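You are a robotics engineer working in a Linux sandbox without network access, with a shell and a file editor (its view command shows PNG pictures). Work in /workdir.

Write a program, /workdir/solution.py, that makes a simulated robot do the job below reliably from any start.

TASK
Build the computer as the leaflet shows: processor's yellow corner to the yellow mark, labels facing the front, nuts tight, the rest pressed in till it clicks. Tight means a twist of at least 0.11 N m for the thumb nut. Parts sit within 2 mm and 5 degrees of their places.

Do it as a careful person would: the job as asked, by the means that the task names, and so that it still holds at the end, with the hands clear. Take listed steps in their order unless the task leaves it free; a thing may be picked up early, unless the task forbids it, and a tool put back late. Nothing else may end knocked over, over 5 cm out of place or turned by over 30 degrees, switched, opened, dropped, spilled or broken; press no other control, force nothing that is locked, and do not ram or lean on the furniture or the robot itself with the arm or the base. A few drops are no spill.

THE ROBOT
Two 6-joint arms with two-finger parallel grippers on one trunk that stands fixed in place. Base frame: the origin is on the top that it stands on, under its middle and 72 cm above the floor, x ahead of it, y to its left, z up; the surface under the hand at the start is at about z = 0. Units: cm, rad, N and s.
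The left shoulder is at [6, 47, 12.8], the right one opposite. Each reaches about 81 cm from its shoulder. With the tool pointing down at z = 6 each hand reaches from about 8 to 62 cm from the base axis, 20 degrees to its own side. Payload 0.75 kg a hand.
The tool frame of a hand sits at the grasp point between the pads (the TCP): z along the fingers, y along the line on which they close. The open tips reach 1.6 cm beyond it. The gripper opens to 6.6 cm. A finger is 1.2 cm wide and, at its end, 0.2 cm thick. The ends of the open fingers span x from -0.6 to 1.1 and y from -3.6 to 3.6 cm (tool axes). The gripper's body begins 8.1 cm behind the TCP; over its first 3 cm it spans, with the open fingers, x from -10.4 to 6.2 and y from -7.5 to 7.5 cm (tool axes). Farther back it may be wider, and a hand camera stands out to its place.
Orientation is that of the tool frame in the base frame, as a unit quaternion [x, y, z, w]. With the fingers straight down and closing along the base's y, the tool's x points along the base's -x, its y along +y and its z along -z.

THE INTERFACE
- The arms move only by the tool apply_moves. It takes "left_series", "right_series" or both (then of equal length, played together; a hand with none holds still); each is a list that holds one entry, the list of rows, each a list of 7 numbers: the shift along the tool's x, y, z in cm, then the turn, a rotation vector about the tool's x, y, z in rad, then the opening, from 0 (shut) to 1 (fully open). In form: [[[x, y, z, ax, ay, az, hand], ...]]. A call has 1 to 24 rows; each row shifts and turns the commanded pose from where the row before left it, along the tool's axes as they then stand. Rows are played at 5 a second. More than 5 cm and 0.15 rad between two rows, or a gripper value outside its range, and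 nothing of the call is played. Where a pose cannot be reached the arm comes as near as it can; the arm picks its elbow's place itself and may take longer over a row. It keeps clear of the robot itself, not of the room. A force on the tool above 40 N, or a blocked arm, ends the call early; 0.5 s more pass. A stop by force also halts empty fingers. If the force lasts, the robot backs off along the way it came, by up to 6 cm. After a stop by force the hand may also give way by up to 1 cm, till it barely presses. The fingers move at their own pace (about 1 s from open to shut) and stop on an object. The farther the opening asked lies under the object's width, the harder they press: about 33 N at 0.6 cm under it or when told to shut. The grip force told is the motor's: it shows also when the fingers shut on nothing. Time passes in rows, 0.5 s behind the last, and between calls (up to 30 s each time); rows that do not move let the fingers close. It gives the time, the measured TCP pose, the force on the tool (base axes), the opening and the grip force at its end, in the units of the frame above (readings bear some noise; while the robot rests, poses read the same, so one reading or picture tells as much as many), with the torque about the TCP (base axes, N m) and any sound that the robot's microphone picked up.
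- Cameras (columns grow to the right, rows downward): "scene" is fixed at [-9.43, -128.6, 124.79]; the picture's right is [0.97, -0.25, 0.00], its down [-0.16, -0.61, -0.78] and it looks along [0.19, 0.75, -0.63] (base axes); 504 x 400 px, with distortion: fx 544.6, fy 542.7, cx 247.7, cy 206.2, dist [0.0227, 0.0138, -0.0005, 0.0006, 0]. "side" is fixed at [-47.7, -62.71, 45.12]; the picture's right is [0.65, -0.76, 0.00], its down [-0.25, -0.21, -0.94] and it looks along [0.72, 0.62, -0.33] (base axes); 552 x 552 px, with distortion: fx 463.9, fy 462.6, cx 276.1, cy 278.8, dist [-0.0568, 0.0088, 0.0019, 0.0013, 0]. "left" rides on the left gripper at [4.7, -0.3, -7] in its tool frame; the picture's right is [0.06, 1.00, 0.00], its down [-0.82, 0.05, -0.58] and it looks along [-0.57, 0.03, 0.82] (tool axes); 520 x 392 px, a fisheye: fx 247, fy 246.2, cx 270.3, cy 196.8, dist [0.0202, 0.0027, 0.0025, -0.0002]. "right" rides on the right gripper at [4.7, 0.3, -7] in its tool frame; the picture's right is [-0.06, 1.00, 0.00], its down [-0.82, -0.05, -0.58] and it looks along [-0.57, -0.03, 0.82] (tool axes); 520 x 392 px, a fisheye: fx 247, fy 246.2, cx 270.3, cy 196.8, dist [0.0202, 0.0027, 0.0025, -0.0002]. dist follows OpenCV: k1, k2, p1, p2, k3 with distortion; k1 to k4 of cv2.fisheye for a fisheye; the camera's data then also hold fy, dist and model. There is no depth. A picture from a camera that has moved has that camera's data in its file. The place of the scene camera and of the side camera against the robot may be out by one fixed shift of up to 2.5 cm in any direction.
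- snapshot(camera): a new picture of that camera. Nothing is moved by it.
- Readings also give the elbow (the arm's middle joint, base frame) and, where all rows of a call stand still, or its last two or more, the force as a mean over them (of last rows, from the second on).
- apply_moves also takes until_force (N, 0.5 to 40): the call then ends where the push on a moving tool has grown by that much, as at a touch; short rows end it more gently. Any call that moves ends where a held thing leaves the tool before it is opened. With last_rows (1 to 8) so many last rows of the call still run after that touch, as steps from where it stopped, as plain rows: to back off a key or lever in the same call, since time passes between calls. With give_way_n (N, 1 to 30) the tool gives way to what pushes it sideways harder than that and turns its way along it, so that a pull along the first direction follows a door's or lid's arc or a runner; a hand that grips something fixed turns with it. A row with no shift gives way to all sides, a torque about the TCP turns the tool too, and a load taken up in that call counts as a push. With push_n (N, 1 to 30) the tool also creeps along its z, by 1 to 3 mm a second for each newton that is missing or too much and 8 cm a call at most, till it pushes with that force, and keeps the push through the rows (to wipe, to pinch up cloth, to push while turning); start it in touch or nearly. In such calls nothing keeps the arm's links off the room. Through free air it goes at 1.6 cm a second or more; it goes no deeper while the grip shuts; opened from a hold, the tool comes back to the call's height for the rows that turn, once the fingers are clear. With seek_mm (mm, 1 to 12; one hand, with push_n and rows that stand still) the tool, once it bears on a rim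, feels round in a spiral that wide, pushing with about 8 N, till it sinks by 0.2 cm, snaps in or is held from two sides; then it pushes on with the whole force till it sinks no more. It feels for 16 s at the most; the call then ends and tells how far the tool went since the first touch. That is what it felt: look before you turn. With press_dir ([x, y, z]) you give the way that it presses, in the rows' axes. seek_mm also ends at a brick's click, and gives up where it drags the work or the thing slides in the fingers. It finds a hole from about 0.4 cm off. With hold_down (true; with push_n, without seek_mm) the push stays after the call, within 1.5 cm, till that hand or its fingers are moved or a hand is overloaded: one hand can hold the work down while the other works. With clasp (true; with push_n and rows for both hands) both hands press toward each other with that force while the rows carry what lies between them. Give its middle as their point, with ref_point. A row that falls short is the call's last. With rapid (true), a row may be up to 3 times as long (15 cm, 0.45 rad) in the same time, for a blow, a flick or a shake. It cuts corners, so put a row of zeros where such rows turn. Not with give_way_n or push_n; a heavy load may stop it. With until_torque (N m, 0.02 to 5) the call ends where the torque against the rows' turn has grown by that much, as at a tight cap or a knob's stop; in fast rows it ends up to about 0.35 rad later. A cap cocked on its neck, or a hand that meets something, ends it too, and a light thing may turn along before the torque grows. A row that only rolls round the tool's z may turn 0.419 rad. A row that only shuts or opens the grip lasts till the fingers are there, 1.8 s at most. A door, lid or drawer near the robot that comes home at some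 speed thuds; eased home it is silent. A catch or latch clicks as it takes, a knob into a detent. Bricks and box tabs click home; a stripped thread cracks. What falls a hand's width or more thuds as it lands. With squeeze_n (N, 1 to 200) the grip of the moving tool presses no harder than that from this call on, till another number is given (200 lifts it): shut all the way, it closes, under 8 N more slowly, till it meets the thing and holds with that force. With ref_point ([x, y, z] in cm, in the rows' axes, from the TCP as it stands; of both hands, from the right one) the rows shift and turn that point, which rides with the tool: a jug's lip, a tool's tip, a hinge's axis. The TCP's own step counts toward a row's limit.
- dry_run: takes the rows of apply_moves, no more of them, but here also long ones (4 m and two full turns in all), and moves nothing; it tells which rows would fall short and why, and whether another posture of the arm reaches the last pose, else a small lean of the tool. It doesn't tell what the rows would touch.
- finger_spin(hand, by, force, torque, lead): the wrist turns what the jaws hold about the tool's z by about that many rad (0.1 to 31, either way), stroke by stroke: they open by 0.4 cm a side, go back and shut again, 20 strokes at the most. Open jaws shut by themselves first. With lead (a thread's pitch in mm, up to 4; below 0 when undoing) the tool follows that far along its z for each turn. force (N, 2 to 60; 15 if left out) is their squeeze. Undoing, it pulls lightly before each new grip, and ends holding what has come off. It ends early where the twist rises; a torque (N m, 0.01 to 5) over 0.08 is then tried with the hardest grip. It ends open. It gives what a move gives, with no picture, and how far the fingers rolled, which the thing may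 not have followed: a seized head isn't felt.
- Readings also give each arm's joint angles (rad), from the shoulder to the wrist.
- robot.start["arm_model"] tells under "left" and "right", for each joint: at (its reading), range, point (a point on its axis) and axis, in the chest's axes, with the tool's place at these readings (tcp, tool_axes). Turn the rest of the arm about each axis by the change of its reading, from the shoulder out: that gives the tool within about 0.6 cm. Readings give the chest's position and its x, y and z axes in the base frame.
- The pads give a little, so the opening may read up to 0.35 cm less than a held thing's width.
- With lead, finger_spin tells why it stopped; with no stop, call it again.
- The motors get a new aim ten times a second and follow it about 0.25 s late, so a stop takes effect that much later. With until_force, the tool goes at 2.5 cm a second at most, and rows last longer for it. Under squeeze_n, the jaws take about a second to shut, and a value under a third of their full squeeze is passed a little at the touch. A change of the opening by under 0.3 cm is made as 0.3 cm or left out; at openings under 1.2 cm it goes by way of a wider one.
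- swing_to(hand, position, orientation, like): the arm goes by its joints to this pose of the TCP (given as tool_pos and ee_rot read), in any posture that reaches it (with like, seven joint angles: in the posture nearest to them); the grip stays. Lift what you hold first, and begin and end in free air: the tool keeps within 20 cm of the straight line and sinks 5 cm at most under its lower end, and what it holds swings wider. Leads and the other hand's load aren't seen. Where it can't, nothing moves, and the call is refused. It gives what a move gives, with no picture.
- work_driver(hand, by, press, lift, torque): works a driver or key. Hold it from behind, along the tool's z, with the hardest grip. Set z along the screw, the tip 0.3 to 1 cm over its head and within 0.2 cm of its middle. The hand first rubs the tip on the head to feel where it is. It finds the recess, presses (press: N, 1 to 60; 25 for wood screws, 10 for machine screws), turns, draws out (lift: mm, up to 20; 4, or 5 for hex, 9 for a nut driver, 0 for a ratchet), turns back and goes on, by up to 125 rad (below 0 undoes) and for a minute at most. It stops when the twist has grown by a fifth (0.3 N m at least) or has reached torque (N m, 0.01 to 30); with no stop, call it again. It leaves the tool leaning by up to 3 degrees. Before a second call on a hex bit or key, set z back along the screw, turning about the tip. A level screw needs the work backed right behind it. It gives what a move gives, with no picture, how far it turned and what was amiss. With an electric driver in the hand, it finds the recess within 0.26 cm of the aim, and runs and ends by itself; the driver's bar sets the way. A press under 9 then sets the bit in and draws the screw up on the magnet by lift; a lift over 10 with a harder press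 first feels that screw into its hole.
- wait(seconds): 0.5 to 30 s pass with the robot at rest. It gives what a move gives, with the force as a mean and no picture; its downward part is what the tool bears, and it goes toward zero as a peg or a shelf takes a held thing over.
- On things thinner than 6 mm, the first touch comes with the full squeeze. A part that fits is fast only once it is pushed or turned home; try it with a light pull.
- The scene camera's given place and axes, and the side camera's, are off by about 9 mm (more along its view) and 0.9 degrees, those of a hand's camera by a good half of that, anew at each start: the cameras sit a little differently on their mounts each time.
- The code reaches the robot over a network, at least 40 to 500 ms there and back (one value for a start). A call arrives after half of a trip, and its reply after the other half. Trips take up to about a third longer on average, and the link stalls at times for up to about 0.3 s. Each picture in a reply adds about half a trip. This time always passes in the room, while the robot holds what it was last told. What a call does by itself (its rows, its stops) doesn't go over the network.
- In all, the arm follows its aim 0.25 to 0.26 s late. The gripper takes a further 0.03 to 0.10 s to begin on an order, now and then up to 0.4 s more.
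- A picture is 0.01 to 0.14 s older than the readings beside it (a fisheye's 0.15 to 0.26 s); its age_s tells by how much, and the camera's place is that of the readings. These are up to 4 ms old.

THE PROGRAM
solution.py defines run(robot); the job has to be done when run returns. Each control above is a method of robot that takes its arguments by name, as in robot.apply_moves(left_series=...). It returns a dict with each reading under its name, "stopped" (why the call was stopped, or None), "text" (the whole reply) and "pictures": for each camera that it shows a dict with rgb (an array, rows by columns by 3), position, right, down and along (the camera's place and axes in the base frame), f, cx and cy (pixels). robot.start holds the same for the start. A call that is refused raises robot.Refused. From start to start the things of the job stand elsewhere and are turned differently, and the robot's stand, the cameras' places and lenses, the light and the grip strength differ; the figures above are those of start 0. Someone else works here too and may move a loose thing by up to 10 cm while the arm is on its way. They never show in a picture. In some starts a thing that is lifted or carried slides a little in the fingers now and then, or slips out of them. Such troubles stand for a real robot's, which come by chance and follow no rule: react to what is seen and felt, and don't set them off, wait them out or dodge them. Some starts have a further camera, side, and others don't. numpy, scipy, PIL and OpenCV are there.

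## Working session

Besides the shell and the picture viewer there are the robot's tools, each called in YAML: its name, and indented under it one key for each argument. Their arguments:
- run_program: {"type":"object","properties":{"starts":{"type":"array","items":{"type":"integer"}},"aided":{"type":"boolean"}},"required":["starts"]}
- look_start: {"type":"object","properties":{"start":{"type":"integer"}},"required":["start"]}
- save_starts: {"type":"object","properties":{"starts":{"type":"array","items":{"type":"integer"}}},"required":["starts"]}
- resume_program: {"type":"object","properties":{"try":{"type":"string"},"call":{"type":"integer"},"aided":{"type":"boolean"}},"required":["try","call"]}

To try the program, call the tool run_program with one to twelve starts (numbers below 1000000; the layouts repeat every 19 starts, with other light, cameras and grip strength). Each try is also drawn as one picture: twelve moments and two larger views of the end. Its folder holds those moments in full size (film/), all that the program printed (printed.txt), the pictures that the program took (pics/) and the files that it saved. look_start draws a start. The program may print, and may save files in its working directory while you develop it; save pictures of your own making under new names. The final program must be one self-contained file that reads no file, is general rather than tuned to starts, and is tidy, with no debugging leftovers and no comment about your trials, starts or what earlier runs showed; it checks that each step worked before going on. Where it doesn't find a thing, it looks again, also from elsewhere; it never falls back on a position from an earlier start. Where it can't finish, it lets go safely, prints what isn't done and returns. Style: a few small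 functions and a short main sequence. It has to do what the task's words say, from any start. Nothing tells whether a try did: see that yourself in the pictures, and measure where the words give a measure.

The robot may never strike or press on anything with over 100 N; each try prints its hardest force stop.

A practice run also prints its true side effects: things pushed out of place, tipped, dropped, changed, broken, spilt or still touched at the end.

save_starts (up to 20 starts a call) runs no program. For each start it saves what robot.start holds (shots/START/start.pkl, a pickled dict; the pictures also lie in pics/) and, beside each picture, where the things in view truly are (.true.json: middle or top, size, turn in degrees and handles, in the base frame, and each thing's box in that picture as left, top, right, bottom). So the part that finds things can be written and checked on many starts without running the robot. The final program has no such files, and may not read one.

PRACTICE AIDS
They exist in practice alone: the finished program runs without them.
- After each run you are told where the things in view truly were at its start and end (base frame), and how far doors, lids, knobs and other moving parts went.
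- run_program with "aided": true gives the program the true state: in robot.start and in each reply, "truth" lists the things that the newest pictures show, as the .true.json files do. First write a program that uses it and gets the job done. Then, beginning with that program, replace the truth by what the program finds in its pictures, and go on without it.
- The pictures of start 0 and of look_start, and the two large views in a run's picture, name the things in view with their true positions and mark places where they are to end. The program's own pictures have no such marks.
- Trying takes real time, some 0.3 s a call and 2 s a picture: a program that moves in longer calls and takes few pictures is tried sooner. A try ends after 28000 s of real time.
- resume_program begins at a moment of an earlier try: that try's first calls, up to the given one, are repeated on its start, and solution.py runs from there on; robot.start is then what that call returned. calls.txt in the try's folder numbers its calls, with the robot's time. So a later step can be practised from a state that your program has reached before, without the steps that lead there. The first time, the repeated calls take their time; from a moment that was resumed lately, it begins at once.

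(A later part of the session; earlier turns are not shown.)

```bash
cd /workdir; cat src/survey.py src/finder.py
```

```text
from cell import *


# ---------------------------------------------------------------- calibrating on the board and surveying the table

def level(at):
    return shift(*at[:2, 3]) @ turn(2, heading(at))


def furnish(cell, board):
    cell.desk.put(board, 1e-3)


def known(cell, but=()):
    return [body for body in cell.bodies if body.base is not None and body is not cell.haze and body not in but]


def sight_board(cell, shot):
    """Finds the board in a shot of an arm not yet calibrated; gives its pose as that camera has it, or None."""
    evidence = [(Evidence(shot, [(DESK, shift(34, 0, -5))] + staged(shot, [])), 30)]
    x, y, yaw = np.mgrid[20:46:1.5, -16:21:1.5, -0.3:0.31:0.1].reshape(3, -1)
    at = climb(evidence, BOARD, pose(rot(2, yaw), np.c_[x, y, 0 * x]), 1.0, 0.05)
    total, area = support(evidence, BOARD, at[None])
    return at if total > 2 * area > 300 else None


def align(cell, shot, at):
    """Corrects a shot's stance by the board, which it seems to see at the given pose."""
    stance = shot.stances[shot.side]
    tool, spread = stance.tool()[0], stance.error.spread
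    stance.error.value, stance.error.spread = to_twist(inv(tool) @ cell.board.at @ inv(at) @ tool), Guess(5, 0.2).spread
    found = hits(fit([shot], known(cell), [cell.board], [stance.error], (16, 11, 7, 4, 3), lambda body: 5))
    stance.error.spread = spread
    return found.mean() > 0.55 and len(found) > 150


def calibrate(cell, shots, marks, reaches=(4, 3)):
    """Fits both arms' offsets and the marks' poses to the shots."""
    guesses = [guess for arm in cell.arms for guess in (arm.offset, arm.footing, arm.mount_error)]
    measured = marks + [finger for arm in cell.arms for finger in cell.fingers[arm]]
    return fit(shots, known(cell), measured, guesses + [body.error for body in marks] + stance_errors(shots), reaches, lambda body: 6)


def board_shots(cell, arm, earlier):
    """Pictures of the board from poses that differ in every joint; the arm is calibrated as they come."""
    used, shots = [], []
    for attempt in range(14):
        centre = cell.board.at if used or cell.board.base is not None else shift(31, 2) @ shift(*RANDOM.normal(size=2) * 2 * attempt)
        choices = cell.viewpoints(arm, carry(centre, [(0, 3, 2)]), *((17, 28) if used else (30, 34)), None, lowest=35 if used else 55)
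        points = carry(centre, BOARD.skin[0][BOARD.skin[1][:, 2] > 0])
        share = np.array([cell.in_sight(arm, q, points, [])[0].mean() for q in choices])
        fresh = np.abs((choices[:, None] - (used or [arm.joints])) * (3, 2, 2, 1.5, 1.5, 0.8)).sum(-1).min(1)
        shot = cell.look_from(arm, cell.reachable(arm, choices, np.minimum(share, 0.7) * 12 + (fresh if used else -0.2 * fresh)))
        at = cell.board.at if len(used) > 1 else sight_board(cell, shot)
        if at is not None and cell.board.base is None:
            cell.board.put(level(at), 5, 5, 0.03, 0.001, 0.001, 0.2)
            furnish(cell, cell.board.at)
        if at is not None and align(cell, shot, at):
            used.append(arm.joints)
            shots.append(shot)
            calibrate(cell, earlier + shots, [cell.board], (4,))
            furnish(cell, cell.board.at)
        elif not earlier + shots:
            cell.board.base = None
        if len(shots) == 5:
            return shots
    raise Trouble("the board was not found")


def table_shots(cell, arm, region, count, near=24, far=32):
    """Pictures that between them show the points of a region, from more than one side if they can."""
    placed = cell.lying([cell.haze]) + cell.figure(cell.other(arm))
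    choices = cell.viewpoints(arm, region, near, far, None, 110, 50)
    worth = []
    for q in choices:
        seen, sight = cell.in_sight(arm, q, region, placed)
        worth.append(seen * np.clip((50 - np.linalg.norm(sight, axis=1)) / 15, 0, 1) * (unit(sight)[:, 2] < -0.5))
    worth, have, shots = np.array(worth), np.zeros(len(region)), []
    for _ in range(count):
        merits = (0.4 ** have - 0.4 ** (have + worth)).sum(1)
        shots.append(cell.look_from(arm, cell.reachable(arm, choices, merits * (1 - 0.04 * np.abs(choices - arm.joints).max(1)))))
        have += worth[np.abs(choices - arm.joints).sum(1).argmin()]
    return shots


def half_table(arm):
    region = np.stack(np.meshgrid(np.arange(3, 66, 4.0), np.arange(-2, 57, 4.0) * np.sign(arm.root[1]), 1.5), -1).reshape(-1, 3)
    return region[np.linalg.norm((region - arm.root)[:, :2], axis=1) > 12]
from survey import *


# ---------------------------------------------------------------- finding the leaflet, the holders and the parts

SHEET = Shape(LEAFLET.solids[0])


def adopt(evidence, body):
    for view in evidence:
        view.add([(body.shape, body.at)])


def find_leaflet(cell, evidence):
    x, y, yaw = np.mgrid[15:27:1.5, -20:21:1.5, -0.2:0.21:0.1].reshape(3, -1)
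    views = [(view, 40) for view in evidence]
    at = climb(views, SHEET, cell.board.at @ pose(rot(2, yaw), np.c_[x, y, 0 * x]), 0.7, (0.005, 0.005, 0.03))
    cell.leaflet.put(level(at), 2, 2, 0.05, 0.002, 0.002, 0.05)
    fit([view.shot for view in evidence], known(cell), [cell.leaflet], [cell.leaflet.error], (12, 8, 4), lambda body: 10)
    adopt(evidence, cell.leaflet)


def guess_holder(cell, evidence, holder, point):
    """How well a holder, with the parts that it should offer, fits about a point, and its pose there."""
    full = Shape(*holder.shape.solids, *[s.moved(part.home) for part in cell.parts if part.mat is holder for s in part.shape.solids])
    views = seeing(evidence, point, 5)
    x, y, yaw = np.mgrid[-6:6.1:1.5, -6:6.1:1.5, 0:6.28:0.17].reshape(3, -1)
    at = climb(views, full, pose(rot(2, yaw), np.c_[x, y, 0 * x] + point * (1, 1, 0)), 0.7, (0.005, 0.005, 0.06))
    total, area = support(views, full, at[None])
    return total[0] / (area[0] + 50), level(at)


def find_holders(cell, evidence):
    """Finds the two holders by their mats, and which is which by what stands on them; tells whether both are there."""
    holders, points = (cell.tray, cell.rack), seeds(evidence, TRAY, cell.ground([cell.haze]), 3)
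    pairs = itertools.product(*[[guess_holder(cell, evidence, holder, point) for point in points] for holder in holders])
    pairs = [(a, b) for a, b in pairs if min(a[0], b[0]) > 1 and apart(a[1], b[1])[0] > 20]
    for holder, (_, at) in zip(holders, max(pairs, key=lambda pair: pair[0][0] + pair[1][0], default=())):
        holder.put(at, 1, 1, 0.02, 0.001, 0.001, 0.1)
        fit([view.shot for view in evidence], known(cell), [holder], [holder.error], (10, 6, 4), lambda body: 8)
    return bool(pairs)


def judge(cell, evidence, part, at, score):
    """Fits a part's edges from a guessed pose; gives how convincing that is (above 0 if at all), and the pose."""
    middle = carry(at, part.shape.middle)
    part.put(at, 0.5, 0.1, pivot=middle)
    views = seeing(evidence, middle, 5)
    found = hits(fit([view.shot for view, _ in views], known(cell), [part], [part.error], (7, 4, 3)))
    at, part.base = part.at, None
    return (found.sum() - 0.55 * len(found) - 4) * np.sqrt(score) if score > 0 else -1, at


def find_near(cell, evidence, part, at):
    poses = jiggled(part.shape, np.tile(at, (30, 1, 1)), 0.3, 0.05)
    return judge(cell, evidence, part, *match(evidence, part.shape, poses, 0.25, 0.05))


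def find_anywhere(cell, evidence, part, points=None):
    """Tries the likeliest places, with the part flat on one of its sides and also leaning."""
    ground, size = cell.ground([cell.haze, part]), np.linalg.norm(part.shape.high - part.shape.low)
    lies = np.concatenate([CUBE, KEYED.repeat(12, 0)])
    found = [match(evidence, part.shape, scattered(part.shape, point, ground, lies), size / 10, (tilt, tilt, 0.3), ground)
             for point in points or seeds(evidence, part.shape, ground, 4 if size > 4 else 9) for tilt in (0, 0.2)]
    return max((judge(cell, evidence, part, *f) for f in found if f[1] > 0), key=lambda f: f[0], default=(-1, None))


def find_parts(cell, evidence, parts):
    """Looks for the parts on their holders and then anywhere, large ones first; gives those not found."""
    parts = sorted(parts, key=lambda part: -np.prod(part.shape.high - part.shape.low))
    for at_home in (True, False):
        for part in parts:
            if part.base is None and (part.mat or not at_home):
                merit, at = find_near(cell, evidence, part, part.mat.at @ part.home) if at_home else find_anywhere(cell, evidence, part)
                if merit > 0:
                    part.put(at, 0.3, 0.05)
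                    adopt(evidence, part)
    return [part for part in parts if part.base is None]


def survey(cell):
    """Calibrates both arms and finds everything on the table."""
    cell.haze.put(np.eye(4), 1)
    furnish(cell, shift(29, 1))
    near, wide = [], []
    for attempt in range(3):
        for arm in cell.arms[::-1]:
            cell.clear_away(cell.other(arm))
            near += [] if attempt else board_shots(cell, arm, near)
            wide += table_shots(cell, arm, half_table(arm), 7)
        cell.leaflet.base = None
        evidence = [Evidence(shot, staged(shot, known(cell))) for shot in wide]
        find_leaflet(cell, evidence)
        if find_holders(cell, evidence):
            calibrate(cell, near + wide, [cell.board, cell.tray, cell.rack])
            cell.haze.base = None
            return find_parts(cell, [Evidence(shot, staged(shot, known(cell))) for shot in wide], cell.parts)
    raise Trouble("the parts holders were not found")


# ---------------------------------------------------------------- measuring a part from close by

def insight(cell, arm, q, part):
    """What a picture from q (None: from here) would tell of a part's pose, as an information matrix."""
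    shot = Shot(arm.side, {one.side: Stance(one, q if one is arm else None) for one in cell.arms})
    slopes = Outline(shot, part, staged(shot, known(cell)), 3).slopes(carry(part.place(shot)[0], part.shape.middle))
    slopes[:, 3:] /= np.linalg.norm(part.shape.high - part.shape.low) / 2
    return slopes.T @ slopes / 400


def telling(cell, arm, part, choices, have):
    """That one of the poses from which a picture adds most to what is known of a part's pose."""
    gains = np.array([insight(cell, arm, q, part) for q in choices]).reshape(-1, 6, 6)
    merits = np.linalg.slogdet(np.eye(6) + have + gains)[1] + RANDOM.normal(size=len(gains)) * 0.15
    return cell.reachable(arm, choices, merits - 0.25 * np.abs(choices - arm.joints).max(1))


def close_shots(cell, part):
    """Two pictures of a lying part from different sides, taken by the nearer arm."""
    middle, near = carry(part.at, part.shape.middle), 12 + 0.5 * (part.shape.high - part.shape.low).max()
    arm = min(cell.arms, key=lambda arm: np.linalg.norm(arm.root - middle))
    cell.free_hand(arm)
    choices = cell.viewpoints(arm, middle[None], near, near + 8, [], 50, 35)
    first = cell.look_from(arm, telling(cell, arm, part, choices, 0))
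    return [first, cell.look_from(arm, telling(cell, arm, part, choices, 3 * insight(cell, arm, None, part)))]


def settle(cell, part):
    """Readies a lying part for measuring; a round one that nearly stands is taken to stand, on the table or mat if it nearly does."""
    at, middle, height, lean = part.at, carry(part.at, part.shape.middle), 0.2, 0.08
    if part.kind.alike is ROUND and (abs(at[2, 2]) if part.shape is COIN else at[2, 2]) > 0.96:
        at, lean, floor = shift(*middle - part.shape.middle), 0.015, cell.ground([part]).height(middle)
        if floor < 0.7 and abs(at[2, 3] - floor) < 0.45:
            at, height = shift(*at[:2, 3], floor), 0.03
    part.put(at, 0.3, 0.3, height, lean, lean, 0.08, pivot=middle)


def riders(cell, carrier, at):
    """The loose parts that lie on the board or a holder, when that is at a pose."""
    return [part for part in cell.parts if part.base is not None and not part.holder
            and np.all(np.abs(carry(inv(at) @ part.at, part.shape.middle)[:2]) < carrier.shape.high[:2])]


def take_along(cell, carrier, before, but=None):
    for part in riders(cell, carrier, before):
        if part is not but:
            part.put(carrier.at @ inv(before) @ part.at, 0.3, 0.05)


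def measure(cell, shots, part, reaches):
    """Fits a part (if any) to close shots, and the board or holder next to it, which may have slid; gives the outlines."""
    spot = part.place(shots[-1])[0] if part else cell.board.at
    near = {body: body.at for body in (cell.board, cell.tray, cell.rack) if np.linalg.norm((spot - body.at)[:2, 3]) < 19}
    for body, at in near.items():
        body.put(at, 0.2, 0.2, 1e-3, 1e-4, 1e-4, 0.01)
    marks, fingers = [body for body in (part, *near) if body], cell.fingers.get(part and part.holder, [])
    outlines = fit(shots, known(cell), marks + fingers, [body.error for body in marks] + stance_errors(shots),
                   reaches, lambda body: 2.5 if body is part else 5)
    for body, at in near.items():
        take_along(cell, body, at, part)
    for arm in cell.arms:
        arm.trim = from_twist(shots[-1].stances[arm.side].error.value)
    cell.last = shots, outlines  # dbg
    return outlines


def refine(cell, shots, part):
    """Fits a lying part to close shots; gives the share of its edges that they show there, all of them and the last."""
    settle(cell, part)
    outlines = measure(cell, shots, part, (8, 5, 3, 2))
    found = hits([outline for outline in outlines if outline.shot is shots[-1]], part)
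    note('    refined', [f"{hits([o], part).sum()}/{len(hits([o], part))}" for o in outlines if o.body is part])  # dbg
    return hits(outlines, part).mean(), found.mean() if len(found) > 12 else hits(outlines, part).mean() - 0.1


def in_place(cell, shots, carrier, least=80):
    """The share and the number of the edge points of the board or a holder that the shots show where they were, if enough are in view."""
    found = hits(fit(shots, known(cell), [carrier], stance_errors(shots), (6, 3), lambda body: 6))
    note('    carrier', carrier.name, len(found), found.mean().round(2))  # dbg
    return 1 if len(found) < least else found.mean(), found.sum()


def find_again(cell, shots, carrier):
    """Finds the board or a holder anew if the shots show that it has left its place; tells whether it has."""
    share, count = in_place(cell, shots, carrier)
    if share > 0.4:
        return False
    before, load = carrier.at, riders(cell, carrier, carrier.at)
    full = Shape(*carrier.shape.solids, *[solid.moved(inv(before) @ part.at) for part in load for solid in part.shape.solids])
    views = seeing([Evidence(shot, staged(shot, known(cell, load + [carrier]))) for shot in shots], before[:3, 3] + 3 * Z, 5)
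    x, y, yaw = np.mgrid[-10.5:11:1.5, -10.5:11:1.5, -0.45:0.5:0.15].reshape(3, -1)
    carrier.put(level(climb(views, full, before @ pose(rot(2, yaw), np.c_[x, y, 0 * x]), 0.7, (0.005, 0.005, 0.06))), 1, 1, 1e-3, 1e-4, 1e-4, 0.1)
    again = hits(fit(shots, known(cell, load), [carrier], [carrier.error], (10, 6, 4, 3), lambda body: 8))
    note('    moved', to_twist(inv(before) @ carrier.at), again.mean().round(2))  # dbg
    if again.sum() < max(count, 0.5 * len(again), 60):
        carrier.put(before, 1)
    take_along(cell, carrier, before)
    return share < 0.3 or apart(before, carrier.at)[0] > 0.5


def search_again(cell, part):
    """Looks for a part around its last place, and then all over the table."""
    last, part.base = None if part.base is None else part.at[:3, 3], None
    for attempt in range(3):
        shots = []
        for arm in cell.arms:
            region = half_table(arm)
            if last is not None and attempt == 0:
                region = region[np.linalg.norm((region - last)[:, :2], axis=1) < 14]
            if len(region) > 6:
                cell.free_hand(arm)
                shots += table_shots(cell, arm, region, 3 + len(region) // 50, 21, 29)
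        for carrier in (cell.board, cell.tray, cell.rack) if shots else ():
            find_again(cell, shots, carrier)
        if shots and not find_parts(cell, [Evidence(shot, staged(shot, known(cell))) for shot in shots], [part]):
            return
    raise Trouble(f"the {part.name} was not found")


def dot_contrast(shot, at):
    """How much lighter than its rim the middle of the beeper's top is in a shot, if the beeper is at this pose."""
    points = np.r_[ROUND[::3, :3, 0] * 0.08, ROUND[::2, :3, 0] * 0.36] + BEEPER.high * Z
    tones = tone(cv2.remap(shot.rgb, shot.lens.project(carry(inv(shot.camera()[0]) @ at, points[None])), None, cv2.INTER_LINEAR))[0, :, 0]
    return tones[:8].max() - np.median(tones[8:])


def tell_ends(cell, part, shots):
    """Tells the beeper's top from its foot by the light dot on it, looking at each end that can be seen."""
    flips, arm = (np.eye(4), shift(z=BEEPER.high[2]) @ DOWN), shots[0].stances[shots[0].side].arm
    contrasts = []
    for flip in flips:
        facing = lambda cameras: unit(carry(inv(part.at @ flip), cameras[..., :3, 3]))[..., 2]
        if (part.at @ flip)[2, 2] > -0.5 and all(facing(shot.camera()[0]) < 0.6 for shot in shots):
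            choices = cell.viewpoints(arm, part.at[None, :3, 3], 12, 17, None, 400)
            shots = shots + [cell.look_from(arm, cell.reachable(arm, choices, facing(arm.fk(choices) @ arm.mount)))]
            refine(cell, shots, part)
        contrasts.append(max([dot_contrast(shot, part.at @ flip) for shot in shots if facing(shot.camera()[0]) > 0.45], default=0.3))
    note('    dot', np.array(contrasts), part.at[:3, 2])  # dbg
    part.put(part.at @ flips[np.argmax(contrasts)], 0.3, 0.05)


def pinpoint(cell, part):
    """Measures where a part lies, searching for it if it is not where it was; gives the shots."""
    for _ in range(3):
        if part.base is not None:
            shots, at = close_shots(cell, part), part.at
            if part.grasp is not None and refine(cell, shots, part)[0] > 0.55:
                return shots
            evidence = [Evidence(shot, staged(shot, known(cell, [part]))) for shot in shots]
            middle = carry(at, part.shape.middle)
            tries = [find_near(cell, evidence, part, at), find_anywhere(cell, evidence, part, [middle])]
            if part.kind.alike is ROUND:
                merit, standing = find_near(cell, evidence, part, shift(*middle - part.shape.middle))
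                tries.append((1.25 * merit, standing))
            merit, best = max(tries, key=lambda found: found[0])
            part.put(best if merit > 0 else at, 0.3, 0.05)
            note('    merits', [round(t[0]) for t in tries])  # dbg
            if merit > 0 and refine(cell, shots, part)[1] > 0.45:
                return shots
        search_again(cell, part)
    raise Trouble(f"the {part.name} could not be made out")
```

View /workdir/runs/066_start106/film.png

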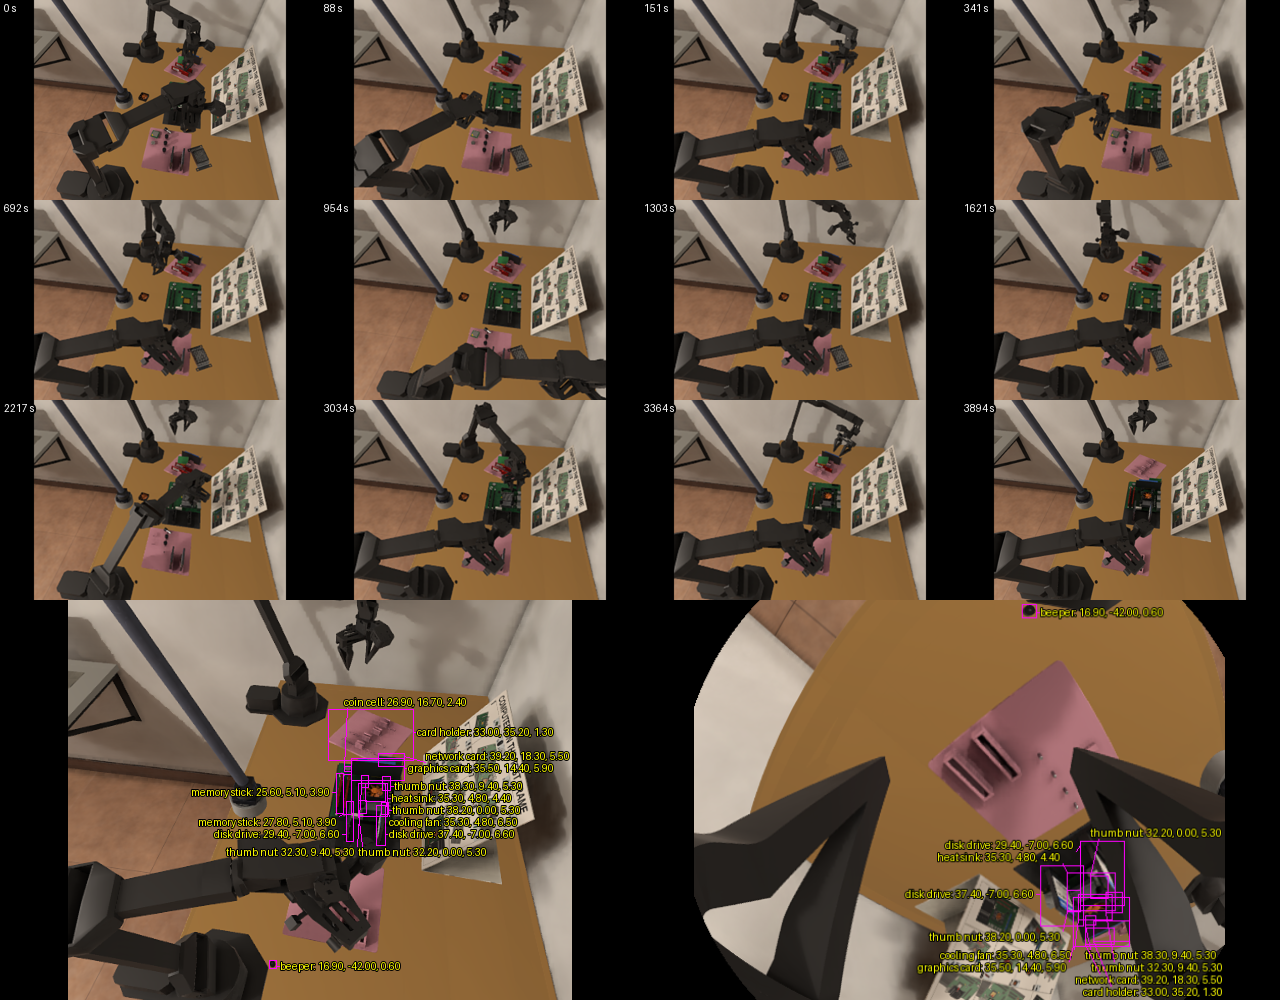

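```bash
cd /workdir; head -30 runs/062_start87/log.txt | cut -c1-200; echo; head -82 runs/066_start106/log.txt | cut -c1-200 | grep -v carrier; cat src/plan.py
```

```text
    merits [-10, 29, 38]
    refined ['40/41', '23/24']
    dot [0.86 0.3 ] [ 0. -0.  1.]
beeper r 5.9 tilt 30 relay
    refined ['40/41', '28/29', '37/38']
    straddle 0.45 [-0.06  0.03 -0.18]    held 19 20 [0.01 0.11 0.54] [-0.16  0.01 -0.01]
    refined ['37/38', '36/37']
    dot [0.96 0.3 ] [0. 0. 1.]
beeper l 0.4 tilt 0 
    refined ['37/38', '36/37', '41/42']
    straddle 0.53 [ 0.01  0.06 -0.  ]    held 27 32 [-0.    0.05  0.56] [ 1.12  0.02 -0.  ]
    carrier board 699 0.77
    held 17 31 [-0.    0.03  0.52] [ 1.47  0.06 -0.  ]
    held 16 28 [-0.    0.03  0.52] [ 1.53  0.03 -0.  ]
  lined 2 [0.04 0.02 0.01] [-0.   0.1  0. ]
@over0 158
    entered [0.03 0.01 0.04]  0N [0.02 0.   0.01]    4N [0.02 0.   0.  ]    8N [ 0.02 -0.02 -0.04]    12N [ 0.02 -0.02 -0.04]  
@let0 166
@in0 166
    merits [30, 28, 34]
    refined ['43/53', '33/41']
coin cell r 3.1 tilt 0 relay
    refined ['44/55', '33/41', '49/57']
    straddle 0.71 [ 0.02 -0.08 -0.06]    held 46 55 [ 0.   -0.04 -0.03] [ 0.81 -0.01 -0.  ]
    refined ['33/40', '45/47']
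coin cell l 10.9 tilt 0 
    refined ['32/38', '45/47', '49/54']
    straddle -0.06 [ 0.03 -0.03  0.18]  0N [ 0.04 -0.03  0.4 ]    4N [ 0.05 -0.04  0.4 ]  
    held 39 49 [-0.    0.07  0.1 ] [-1.08  0.01 -0.02]
    held 24 46 [-0.01  0.05  0.03] [-0.87  0.03  0.01]

    merits [0, 10, 27]
    refined ['36/37', '26/28']
    dot [0.78 0.3 ] [ 0. -0.  1.]
!! the beeper lies too tightly ['', '']
@trouble0 137
    merits [30, 21, 18]
    refined ['30/38', '43/52']
coin cell r 3.1 tilt 0 relay
    refined ['29/39', '45/52', '53/60']
    straddle 0.65 [ 0.    0.04 -0.07]    held 40 55 [-0.    0.04 -0.07] [-0.58 -0.04  0.03]
    refined ['49/54', '30/39']
coin cell l 10.1 tilt 0 
    refined ['48/51', '30/39', '44/50']
    straddle -0.05 [0.02 0.02 0.21]  0N [ 0.09 -0.03  0.38]    4N [ 0.08 -0.02  0.39]  
    held 40 46 [ 0.02 -0.04  0.02] [-0.66 -0.12 -0.02]
  lined 2 [-0.06 -0.03 -0.05] [-0.4  0.   0. ]
@over1 211
    entered [-0.07 -0.02  0.31]
@let1 215
  0N [-0.1  -0.06  0.22]    4N [-0.08 -0.08  0.2 ]    8N [-0.12 -0.02  0.11] CLICK 
@in1 228
    merits [22, 17, 30]
    refined ['34/36', '32/33']
    dot [0.82 0.3 ] [0. 0. 1.]
    drag [ 5.8  -1.55  0.  ] 1.3314073913938391 4.860381585989438 [-0.43 -0.25 -0.87]
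    ## ['stopped in row 3 (right hand): the force on the tool passed its limit at 50 N (the readings are from after the stop); the commanded pose is now the measured one'] [ 17.78 -42.1    2.99] [ 0.4
    dragged [-0.15  0.01  0.31] [-0.9, 0.4, 8.1]
    dragged [ 0.3   0.1  -0.23] [-7.6, -1.6, -0.1]
    merits [-1, -1, -1]
!! the beeper was not found ['', '']
@trouble0b 352
!! the beeper was not found ['', '']
@trouble0c 497
!! the beeper was not found ['', '']
@trouble0d 636
    merits [12, -8, 16]
    refined ['28/29', '22/25']
    dot [0.81 0.3 ] [0. 0. 1.]
beeper r 11.4 tilt 40 
!! no free way for the right arm ['', '']
@trouble0e 785
from finder import *


# ---------------------------------------------------------------- choosing grasps

GAPS, GAP_COSTS = (0.8, 0.45, 0.2, -0.1), np.array([[0], [0.4], [1.5], [np.inf]])


def held_at(part):
    return part.holder.tool @ part.holder.trim @ part.at


def strain(arm, q):
    """A cost for postures near the arm's limits."""
    read = q - arm.offset.value
    margin = np.minimum(read - JOINT_LOW, JOINT_HIGH - read)
    cost = ((1 - margin / (0.3, 0.15, 0.7, 0.5, 0.2, 0.3)).clip(0) ** 2).sum(-1) * 3 + 0.15 * read[..., 3] ** 2
    return np.where(arm.reaches(q), cost, np.inf)


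def access(cell, arm, tools, widths, ground, lift, touch=0.3):
    """For tool poses at which fingers close or open: a cost, and how far (a side) they can be open.

    The hand must be able to rise by lift; touch is how much too low the tips may be for what is under them.
    """
    q = arm.ik(tools)
    cost = np.max([strain(arm, q), strain(arm, arm.ik(shift(z=lift) @ tools)), strain(arm, arm.ik(tools @ shift(z=-min(lift, 3))))], 0)
    cost, gap = cost + np.where(tools[:, 2, 2] < 0.1, 6 * (1 + tools[:, 2, 2]), np.inf), np.zeros(len(tools))
    tried = np.flatnonzero(np.isfinite(cost))
    if len(tried):
        rooms = [np.minimum(*(cell.room(arm, at, ground, np.minimum(widths[tried] + 2 * g, FULL_WIDTH), [], loaded=False)
                              for at in (q[tried], arm.ik(tools[tried] @ shift(z=-1.6))))) for g in GAPS]
        rooms = np.minimum.accumulate(rooms[::-1])[::-1]
        costs = np.where(rooms > -0.3 - touch / 2, 6 * (0.3 - rooms).clip(0) + 50 * (-rooms - touch).clip(0), np.inf) + GAP_COSTS
        cost[tried], gap[tried] = cost[tried] + costs.min(0), np.take(GAPS, costs.argmin(0))
    return cost, gap


class Options:
    """How well an arm can use each grasp of a part at a pose, and under which of its like turns."""

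    def __init__(self, cell, arm, part, at, lift, touch):
        tools, widths, _ = part.grasps
        poses = at @ part.kind.alike
        cost, gap = (a.reshape(len(poses), -1) for a in access(
            cell, arm, (poses[:, None] @ tools).reshape(-1, 4, 4), np.tile(widths, len(poses)), cell.ground([part]), lift, touch))
        gap = np.minimum(gap, 0.2) if part.kind.lands else gap
        self.at, self.cost, self.gap = poses[cost.argmin(0)], cost.min(0), gap[cost.argmin(0), np.arange(len(tools))]


def companions(part, one):
    """A cost for each grasp as the second hand's, while a hand holds by the given one."""
    tools, widths, costs = part.grasps
    clear = (outside(hand_shapes(tools[one], widths[one] + 1.2), hand_points(tools, widths + 1.2)) - 0.6 * HAND_PADS).min(1)
    back = (outside(hand_shapes(np.eye(4), widths.max()), carry(inv(tools) @ tools[one], HAND.frame_points(3.2))) - 0.8).min(1)
    return np.where((clear > 0.15) & (back > 0), 2 * (1.2 - clear).clip(0) + tools[:, :3, 2] @ tools[one, :3, 2] + 1, np.inf)


def meeting(cell, part, giver, held, taken):
    """A pose of the part in which two hands can hold it by the given grasps; None if there is none."""
    taker, n = cell.other(giver), 3000
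    poses = pose(Rotation.random(n, random_state=RANDOM).as_matrix(), RANDOM.uniform((14, -8, 13), (34, 8, 24), (n, 3))) @ shift(*-part.shape.middle)
    joints = {arm: np.array([arm.ik(poses @ grasp @ shift(z=back)) for back in (0, -5)]) for arm, grasp in ((giver, held), (taker, taken))}
    cost = sum(strain(arm, q).max(0) for arm, q in joints.items()) + 0.1 * poses[:, 2, 3]
    tried = np.argsort(cost)[:np.isfinite(cost).sum()]
    for arm, ends in joints.items():
        for q in ends:
            tried = tried[cell.room(arm, q[tried], cell.ground([part]), 4.0, [], 2.0, False) > 1] if len(tried) else tried
    return poses[tried[0]] if len(tried) else None


def chains(cell, part, first, last):
    """Sequences of (arm, grasp number) from the first costs to the last ones, with their costs."""
    costs = part.kind.grasps[2]
    mates = functools.cache(lambda one: companions(part, one))
    cheapest = lambda cost: [i for i in np.argsort(cost)[:8] if np.isfinite(cost[i])]
    for arm in cell.arms:
        total = first[arm] + last[arm] + 2 * costs
        yield from ((total[i], [(arm, i)]) for i in cheapest(total))
    if min(np.min(first[arm] + last[arm] + 2 * costs) for arm in cell.arms) < 10 or part.shape.high.max() < 3:
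        return
    for arm in cell.arms:
        other = cell.other(arm)
        for i in cheapest(first[arm] + costs):
            total = first[arm][i] + costs[i] + mates(i) + last[other] + 2 * costs + 6
            yield from ((total[j], [(arm, i), (other, j)]) for j in cheapest(total)[:2])
            for k in cheapest(last[arm] + 2 * costs)[:3]:
                total = first[arm][i] + costs[i] + mates(i) + 0.3 * costs + mates(k) + last[arm][k] + 2 * costs[k] + 11
                yield from ((total[j], [(arm, i), (other, j), (arm, k)]) for j in cheapest(total)[:1])


def bench(cell, part):
    """A free spot on the table between the arms, as a pose of the part standing there."""
    spots = np.mgrid[9:46:1.0, -26:27:1.0, 0:1].reshape(3, -1).T
    radii = np.arange(0, 11.0, 0.5)
    heights = cell.ground([part]).height(spots[:, None, None] + radii[:, None, None] * ROUND[:, :3, 0]).max(-1)
    low, tall = (0.5 * (~np.logical_or.accumulate(heights > limit, 1)).sum(1) for limit in (0.05, 7))
    far = np.max([np.linalg.norm(spots - arm.root * (1, 1, 0), axis=1) for arm in cell.arms], 0)
    return shift(*spots[np.argmax(np.minimum(low, part.shape.high.max() + 4.5) + tall - 0.25 * far)])


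def on_bench(cell, part, turned):
    """The poses in which a part, turned as given, touches the bare table."""
    turned = pose(turned[..., :3, :3]).reshape(-1, 4, 4) @ shift(*-part.shape.middle)
    return bench(cell, part) @ pose(at=np.outer(-carry(turned, part.shape.corners)[..., 2].min(1), Z)) @ turned


def resting(cell, part):
    """A pose on the bare table to which the hand can take its part, as upright as may be."""
    arm, poses = part.holder, on_bench(cell, part, ROUND[:, None] @ np.r_[KEYED, DOWN @ SWIVELS[:36] @ part.at])
    costs = access(cell, arm, poses @ inv(part.at), np.full(len(poses), arm.width), cell.ground([part]), 4)[0] + 8 * np.arccos(poses[:, 2, 2].clip(-1, 1))
    if not np.isfinite(costs.min()):
        raise Trouble(f"no place to put the {part.name} down")
    return poses[costs.argmin()]


class Plan:
    """The cheapest workable sequence of grasps that takes a part from one pose (None: from the hand) to another."""

    def __init__(self, cell, part, start, goal, rise):
        tools, self.cost, self.steepness = part.grasps[0], np.inf, 0
        picks = {arm: Options(cell, arm, part, start, 4, 0) for arm in cell.arms if start is not None}
        places = {arm: Options(cell, arm, part, goal, rise, 0.3) for arm in cell.arms}
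        first = {arm: picks[arm].cost + part.dislikes() if picks else np.where((np.arange(len(tools)) == part.grasp) & (arm is part.holder), 0, np.inf) for arm in cell.arms}
        for cost, chain in sorted(chains(cell, part, first, {arm: places[arm].cost for arm in cell.arms}), key=lambda c: c[0])[:25]:
            if all(meeting(cell, part, giver, tools[i], tools[j]) is not None for (giver, i), (_, j) in itertools.pairwise(chain)):
                (taker, _), (placer, last) = chain[0], chain[-1]
                self.cost, self.chain, self.pick, self.goal, self.gap = cost, chain, picks.get(taker), places[placer].at[last], places[placer].gap[last]
                self.steepness = -(self.goal @ tools[last])[2, 2]
                return


def releases(cell, part):
    """Poses in which a part may be let go over the table to stand there. One that has fallen over is tipped so far that it falls back."""
    lean = np.degrees(np.arccos(np.clip((held_at(part) if part.holder else part.at)[2, 2], -1, 1)))
    if lean < (60 if part.shape in (BEEPER, PROCESSOR, FAN) else 135):
        return on_bench(cell, part, ROUND[:24 // len(part.kind.alike):6])
    headings = turn(2, RANDOM.uniform(0, 60)) @ ROUND[::4, None]
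    if part.shape not in (PROCESSOR, FAN):
        return on_bench(cell, part, headings @ turn(1, lean - 60))
    tipped = on_bench(cell, part, headings @ turn(1, 73 if part.shape is PROCESSOR else 64) @ SQUARE[:4 // len(part.kind.alike)])
    return np.concatenate([shift(z=drop) @ tipped for drop in (0.2, 1.5, 2.8)])


def pick_cost(cell, part, at):
    return min(Options(cell, arm, part, at, 4, 0).cost.min() for arm in cell.arms)


def drag_way(cell, part):
    """An arm, a pose of its shut fingers on top of a part, and a shift that makes the part much easier to take; None if there is none."""
    ground, points, middle = cell.ground([part]), carry(part.at, part.shape.hull_points), carry(part.at, part.shape.middle)
    spot, steps = np.r_[middle[:2], cell.ground().height(middle)], np.linspace(0, 1, 15)[:, None]
    tools = shift(*spot) @ (ROUND[::2, None, None] @ SWIVELS[:4, None] @ ROUND[::2]).reshape(-1, 4, 4) @ DOWN @ shift(*-TIP)
    moves = np.concatenate([far * ROUND[:, :3, 0] for far in (3, 6, 10, 14)])
    bumps = (ground.height(points + (steps * moves[:, None])[:, :, None]) > points[:, 2] + 0.15).sum(-1)
    moves = moves[np.all(bumps <= bumps[:, :1], 1)]
    costs = np.array([pick_cost(cell, part, shift(*move) @ part.at) + 0.1 * np.linalg.norm(move) for move in moves])
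    for move in moves[np.argsort(costs)[:np.sum(costs < pick_cost(cell, part, part.at) - 4)]]:
        ease = np.array([np.max([access(cell, arm, shift(*step * move) @ tools, np.zeros(len(tools)), ground, 3)[0] for step in steps[::2]], 0) for arm in cell.arms])
        if ease.min() < 9:
            side, number = np.unravel_index(ease.argmin(), ease.shape)
            note('    drag', move, np.sort(costs)[0], ease.min(), tools[number, :3, 2])  # dbg
            return cell.arms[side], tools[number], move
    return None


def next_leg(cell, part):
    """A plan that takes a part to its seat, or first to a free spot on the table where that makes it much easier."""
    seat, start = cell.board.at @ part.seat, None if part.holder else part.at
    best = direct = Plan(cell, part, start, seat, part.kind.entry + 2)
    cost = direct.cost - 1.0 + 20 * (part.shape is NUT and direct.steepness < 0.9)
    onward = functools.cache(lambda yaw: Plan(cell, part, on_bench(cell, part, turn(2, yaw))[0], seat, part.kind.entry + 2).cost)
    for release in releases(cell, part) if cost > 3 and part.kind.stands else ():
        first, tipped = Plan(cell, part, start, release, 3), release[2, 2] < 0.99
        total = first.cost + (release[2, 3] - 3 if tipped else onward(heading(release)) if first.cost < cost else 0)
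        if total < cost:
            best, cost = first, total
    if not np.isfinite(best.cost) and start is not None:
        ways = lambda stop: sum(np.isfinite(Options(cell, arm, part, stop, 4, 0).cost).sum() for arm in cell.arms)
        stops = sorted(on_bench(cell, part, turn(2, RANDOM.uniform(0, 60)) @ ROUND[::4] @ start), key=ways, reverse=True)
        best = next((plan for stop in stops if np.isfinite((plan := Plan(cell, part, start, stop, 3)).cost)), best)
    if not np.isfinite(best.cost):
        raise Trouble(f"no way to hold the {part.name}")
    return best, best is direct
```

```bash
cd /workdir; cat src/cell.py; grep -n "def seeds" -A32 src/search.py; cat src/space.py
```

```text
from parts import *


# ---------------------------------------------------------------- the work cell: what is known, and moving and looking in it

class Cell:
    def __init__(self, robot):
        self.robot, self.arms = robot, [Arm(robot, side) for side in ("left", "right")]
        self.fingers = {arm: [Finger(arm.side, sign) for sign in (1, -1)] for arm in self.arms}
        self.stand, self.desk, self.leaflet, self.board, self.tray, self.rack, self.haze = self.bodies = [
            Body(name, shape) for name, shape in dict(stand=STAND, desk=DESK, leaflet=LEAFLET, board=BOARD, tray=TRAY, rack=RACK, haze=HAZE).items()]
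        self.stand.put(np.eye(4), 1)
        self.mapped, self.steps = (None, None), leaflet_steps(self.tray, self.rack)
        self.parts = [part for step in self.steps for part in step]
        self.bodies += self.parts

    def other(self, arm):
        return self.arms[arm is self.arms[0]]

    def lying(self, but=()):
        return [(body.shape, body.at) for body in self.bodies if body.base is not None and not body.holder and body not in but]

    def ground(self, but=()):
        placed = self.lying(but)
        key = np.round([at for _, at in placed], 2).tobytes()
        if key != self.mapped[0]:
            self.mapped = key, Ground(placed)
        return self.mapped[1]

    def figure(self, arm, q=None):
        """An arm and its load as (shape, pose) pairs."""
        q = arm.joints if q is None else q
        tool = arm.fk(q)
        return limbs(arm, q, arm.width, tool) + ([(arm.load.shape, tool @ arm.load.at)] if arm.load else [])

    def room(self, *arguments, **options):
        return self.rooms(*arguments, **options).min(0)

    def rooms(self, arm, q, ground, width=None, others=None, drop=0.0, loaded=True):
        """For each row of joints, how far the arm and its load stay from the room, and how far from the other arm."""
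        tools, joints, axes = arm.frames(q)
        forearm = joints[:, 2:3] + np.linspace(0, 1, 9)[:, None] * (joints[:, 3:4] - joints[:, 2:3])
        points, pads = [hand_points(tools, arm.width if width is None else width), forearm], [HAND_PADS, np.full(9, 1.5)]
        if arm.load and loaded:
            points.append(carry(tools @ arm.load.at, arm.load.shape.hull_points))
            pads.append(np.zeros(points[-1].shape[1]))
        points, pads = np.concatenate(points, 1), np.concatenate(pads)
        out = (ground.room(points - np.reshape(drop, (-1, 1, 1)) * Z) - pads).min(1)
        corner = joints[:, 2] + 0.2 * np.cross(joints[:, 2] - joints[:, 1], axes[:, 1])
        around = np.concatenate([forearm, corner[:, None]], 1)[:, None] + 2.5 * np.r_[np.eye(3), -Z[None]][:, None]
        out = np.minimum(out, ground.room(around).min((1, 2)) - 1.3)
        others = self.figure(self.other(arm)) if others is None else others
        beside = np.minimum((outside(others, points) - pads).min(1), outside(others, forearm).min(1) - 5) if others else out + 9
        return np.array([out, beside])

    def route(self, arm, goal):
        """A free way of the joints to the goal, by way of raised poses where needed; None if there is none."""
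        if not np.all(np.isfinite(goal)):
            return None
        ground, ends = self.ground(), np.array([arm.joints, goal])
        tools, tight = arm.fk(ends), np.maximum(self.rooms(arm, ends, ground), [(-9, -0.8), (-9, 0)])
        stops = [[q] for q in ends]
        for tool, vias in zip(tools, stops):
            back = unit((arm.shoulder - tool[:3, 3]) * (1, 1, 0))
            tries = arm.ik(np.array([shift(*(up * Z + inward * back - out * tool[:3, 2])) @ tool for up, inward, out in (
                (5, 0, 0), (0, 0, 5), (10, 0, 0), (8, 4, 0), (16, 0, 0), (14, 8, 0), (5, 0, 10), (22, 10, 0), (10, 18, 0))]))
            vias += list(tries[arm.reaches(tries) & (tries[:, 2] > 0.5)])

        @functools.cache
        def free(a, b):
            path = arm.swept(np.array(a), np.array(b), 1.5)
            spots = arm.fk(path)[:, :3, 3]
            gone = np.linalg.norm(spots[:, None] - tools[:, :3, 3], axis=-1) + 6 * np.abs(path[:, None] - ends).max(-1)
            needed = np.minimum((tight[:, None] + 0.05 * gone).min(-1) - 0.2, 1.0)
            return np.all(self.rooms(arm, path, ground, drop=np.minimum(0.25 * gone.min(1), 2.5)) > needed)

        ways = [[ends[0], a, b, goal] for a in stops[0] for b in stops[1]] + [[ends[0], a, arm.ik(park(arm)), b, goal] for a in stops[0] for b in stops[1]]
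        for way in sorted(ways, key=lambda way: np.abs(np.diff(way, axis=0) * (3, 3, 3, 1, 1, 1)).max(1).sum()):
            legs = [(a, b) for a, b in itertools.pairwise(way) if np.any(a != b)]
            if all(free(tuple(a), tuple(b)) for a, b in legs):
                return np.concatenate([part for a, b in legs for part in (arm.swept(a, b), [b])] or [[goal]])
        return None

    def go(self, arm, goal):
        path = self.route(arm, goal)
        if path is None and not self.other(arm).load:
            self.clear_away(self.other(arm))
            path = self.route(arm, goal)
        if path is None:
            raise Trouble(f"no free way for the {arm.side} arm")
        arm.trim = np.eye(4)
        if not arm.follow(path):
            raise Trouble(f"the {arm.side} arm was stopped: {arm.reply['stopped']}")

    def clear_away(self, arm):
        path = self.route(arm, arm.ik(park(arm)))
        if path is not None and apart(arm.tool, park(arm))[0] > 2:
            arm.follow(path)

    def widen(self, arm):
        """Opens the fingers as far as there is room."""
        widths = np.linspace(FULL_WIDTH, arm.width, 5)
        rooms = self.room(arm, np.tile(arm.joints, (5, 1)), self.ground(), widths)
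        width = widths[np.argmax(rooms > min(rooms[-1] - 0.01, 0.3))]
        if width > arm.width + 0.4:
            arm.grip(width)

    def free_hand(self, arm):
        """Readies a hand for looking: open, and with the other arm out of the way."""
        self.clear_away(self.other(arm))
        self.widen(arm)

    def shoot(self, *arms):
        reply = self.robot.wait(seconds=0.5)
        for arm in self.arms:
            arm.take(reply)
        stances = {arm.side: Stance(arm) for arm in self.arms}
        return [Shot(arm.side, stances).expose(self.robot.snapshot(camera=arm.side)["pictures"][arm.side]) for arm in arms]

    def viewpoints(self, arm, targets, near, far, others, count=70, lowest=22):
        """Joints of random free poses whose camera looks at one of the targets."""
        n = 2500
        look = np.einsum("nij,njk->nik", rot(1, RANDOM.uniform(-0.75, -0.1, n)), rot(0, RANDOM.uniform(-0.2, 0.2, n)))[..., 2]
        turned = rot(2, RANDOM.uniform(-np.pi, np.pi, n)) @ rot(1, RANDOM.uniform(-1.1, 0.9, n)) @ rot(0, RANDOM.normal(0, 0.3, n)) @ DOWN[:3, :3]
        reach = (turned @ (arm.mount[:3, 3] + look * RANDOM.uniform(near, far, (n, 1)))[..., None])[..., 0]
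        q = arm.ik(pose(turned, targets[RANDOM.integers(len(targets), size=n)] - reach))
        q = q[arm.reaches(q) & (q[:, 2] > 0.6) & (np.abs(q[:, 3]) < 1.9) & ((turned @ look[..., None])[:, 2, 0] < -np.sin(np.radians(lowest)))][:4 * count]
        return q[self.room(arm, q, self.ground(), FULL_WIDTH, others, 1.5) > 1.0][:count] if len(q) else q

    def in_sight(self, arm, q, points, placed):
        """Which of the points the camera would see with the arm at q."""
        camera = arm.fk(q) @ arm.mount
        sight = points - camera[:3, 3]
        far = np.linalg.norm(sight, axis=1)
        free = trace(placed + hand_shapes(arm.fk(q), FULL_WIDTH), camera[:3, 3], sight / far[:, None])[0] > far - 0.3
        return free & arm.lens.inside(arm.lens.project(sight @ camera[:3, :3]), 15), sight

    def reachable(self, arm, choices, merits):
        """The best of some rows of joints to which there is a free way."""
        for number in np.argsort(merits)[::-1][:8]:
            if np.isfinite(merits[number]) and self.route(arm, choices[number]) is not None:
                return choices[number]
        raise Trouble(f"no place for the {arm.side} hand to go")

    def look_from(self, arm, q):
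        self.go(arm, q)
        self.widen(arm)
        return self.shoot(arm)[0]


def park(arm):
    side = np.sign(arm.root[1])
    return shift(27, 40 * side, 24) @ turn(2, -50 * side) @ DOWN


HAZE = Shape(box("unknown", -5, 75, -60, 60, 0, 13), Solid("unknown", [(x, y, z) for x, z in ((42, 0), (58, 28), (75, 28), (75, 0)) for y in (-32, 42)]))
89:def seeds(evidence, shape, ground, count):
90-    """Places where the colours of a shape show and nothing known explains them."""
91-    step = float(np.clip(np.median(shape.high - shape.low) / 5, 0.3, 1.5))
92-    grid = np.stack(np.meshgrid(np.arange(-3, 70, step), np.arange(-58, 62, step), 0, indexing="ij"), -1)[:, :, 0]
93-    grid[..., 2] = ground.height(grid) + np.clip((shape.high - shape.low).min() / 2, 0.2, 1.5)
94-    materials, total, views = np.unique(shape.skin[2]), 0, 0.7
95-    share = np.bincount(shape.skin[2], np.linalg.norm(shape.skin[1], axis=1))[materials]
96-    for view in evidence:
97-        there = carry(inv(view.camera), grid.reshape(-1, 3)).reshape(grid.shape)
98-        row, column, seen = view.at(there)
99-        seen = seen * (np.linalg.norm(there, axis=-1) < 60) * (grid[..., 2] < 8)
100-        gains = view.gains[materials[share > 0.15 * share.sum()]].max(0)
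101-        total, views = total + seen * gains[row, column].clip(-1), views + seen
102-    inner, outer = (cv2.GaussianBlur(total / views, (0, 0), np.median(shape.high - shape.low) / step * wide) for wide in (0.28, 0.9))
103-    heat, found = (inner - 0.7 * outer) * np.where(ground.height(grid) < 0.7, 1, 0.5) * (inner > -0.3), []
104-    while len(found) < count and heat.max() > 0.05:
105-        found.append(grid[np.unravel_index(heat.argmax(), heat.shape)])
106-        heat[np.linalg.norm((grid - found[-1])[..., :2], axis=-1) < np.linalg.norm(shape.high - shape.low) * 0.5] = 0
107-    return found
108-
109-
110-def scattered(shape, point, ground, lies, count=500):
111-    """Random poses of a shape that rests about a point on one of the ways it may lie."""
112-    poses = pose(rot(2, RANDOM.uniform(0, 2 * np.pi, count))) @ lies[RANDOM.integers(len(lies), size=count)] @ shift(*-shape.middle)
113-    poses[:, :3, 3] += point + RANDOM.normal(size=(count, 3)) * np.linalg.norm(shape.high - shape.low) / 8
114-    return rested(shape, poses, ground)
115-
116-
117-def match(evidence, shape, poses, move, twist, ground=None):
118-    """The best pose that climbing from the given ones finds, and its score for a view."""
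119-    evidence = seeing(evidence, np.median(carry(poses, shape.middle[None])[:, 0], 0))
120-    best = climb(evidence, shape, poses, move, twist, ground)
121-    if ground:
from search import *


# ---------------------------------------------------------------- free space

class Ground:
    """The height of everything in the room, as it is and widened by several radii."""
    CELL, CORNER, SIZE, RADII = 0.15, np.array([-16.0, -76.0]), (660, 1010), (0, 0.15, 0.3, 0.6, 1.05, 1.8, 3.0)

    def __init__(self, placed):
        self.maps = [np.zeros(self.SIZE, np.float32)]
        for shape, at in placed:
            for solid in shape.solids:
                self.paint(carry(at, solid.points), solid.planes @ inv(at))
        for grow in np.round(np.diff(self.RADII) / self.CELL).astype(int):
            self.maps.append(cv2.dilate(self.maps[-1], cv2.getStructuringElement(cv2.MORPH_ELLIPSE, (2 * grow + 1,) * 2)))
        self.maps = np.stack(self.maps, -1)

    def paint(self, points, planes):
        cells = np.round((points[:, :2] - self.CORNER) / self.CELL).astype(np.int32)
        low, high = cells.min(0).clip(0), np.minimum(cells.max(0) + 1, self.SIZE)
        if np.all(high > low) and points[:, 2].max() > 0:
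            mask = cv2.fillConvexPoly(np.zeros(high - low, np.uint8), cv2.convexHull((cells - low)[:, ::-1].astype(np.int32)), 1)
            x, y = np.ogrid[low[0]:high[0], low[1]:high[1]]
            top = np.full(mask.shape, points[:, 2].max())
            for a, b, c, d in planes[planes[:, 2] > 0.4]:
                top = np.minimum(top, -(a * (x * self.CELL + self.CORNER[0]) + b * (y * self.CELL + self.CORNER[1]) + d) / c)
            self.maps[0][x, y] = np.maximum(self.maps[0][x, y], top * mask)

    def heights(self, points):
        cells = np.round((points[..., :2] - self.CORNER) / self.CELL).astype(int).clip(0, np.array(self.SIZE) - 1)
        return self.maps[cells[..., 0], cells[..., 1]]

    def height(self, points):
        return self.heights(points)[..., 0]

    def room(self, points):
        """About how far points are from things, with height counting threefold; below 0 inside."""
        above = (points[..., 2:].astype(np.float32) - self.heights(points)) * 3
        side = np.hypot(np.float32((0,) + self.RADII[:-1]), above.clip(0)).min(-1).clip(None, self.RADII[-1])
        return np.where(above[..., 0] < 0, above[..., 0] / 3, side)


FINGER_POINTS = np.r_[Shape(FINGERS[1].solids[0]).frame_points(0.6), Shape(*FINGERS[1].solids[1:]).frame_points(2.4)]
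HAND_POINTS = np.r_[FINGER_POINTS, FINGER_POINTS * (1, -1, 1), HAND.frame_points(3.2)]
HAND_SIDES = np.outer(np.r_[np.repeat((0.5, -0.5), len(FINGER_POINTS)), np.zeros(len(HAND_POINTS) - 2 * len(FINGER_POINTS))], Y)
HAND_PADS = np.clip(0.13 * (0.6 - HAND_POINTS[:, 2]), 0, 1.3)
TIP = np.array([0.34, 0, 1.6])


def hand_points(tools, width):
    return (HAND_POINTS + np.multiply.outer(width, HAND_SIDES)) @ np.swapaxes(tools[..., :3, :3], -1, -2) + tools[..., None, :3, 3]


def outside(placed, points):
    """How far points are outside all of some (shape, pose) pairs, at least."""
    return np.min([shape.depth(carry(inv(at), points).astype(np.float32)).min(-1) for shape, at in placed], 0)
```

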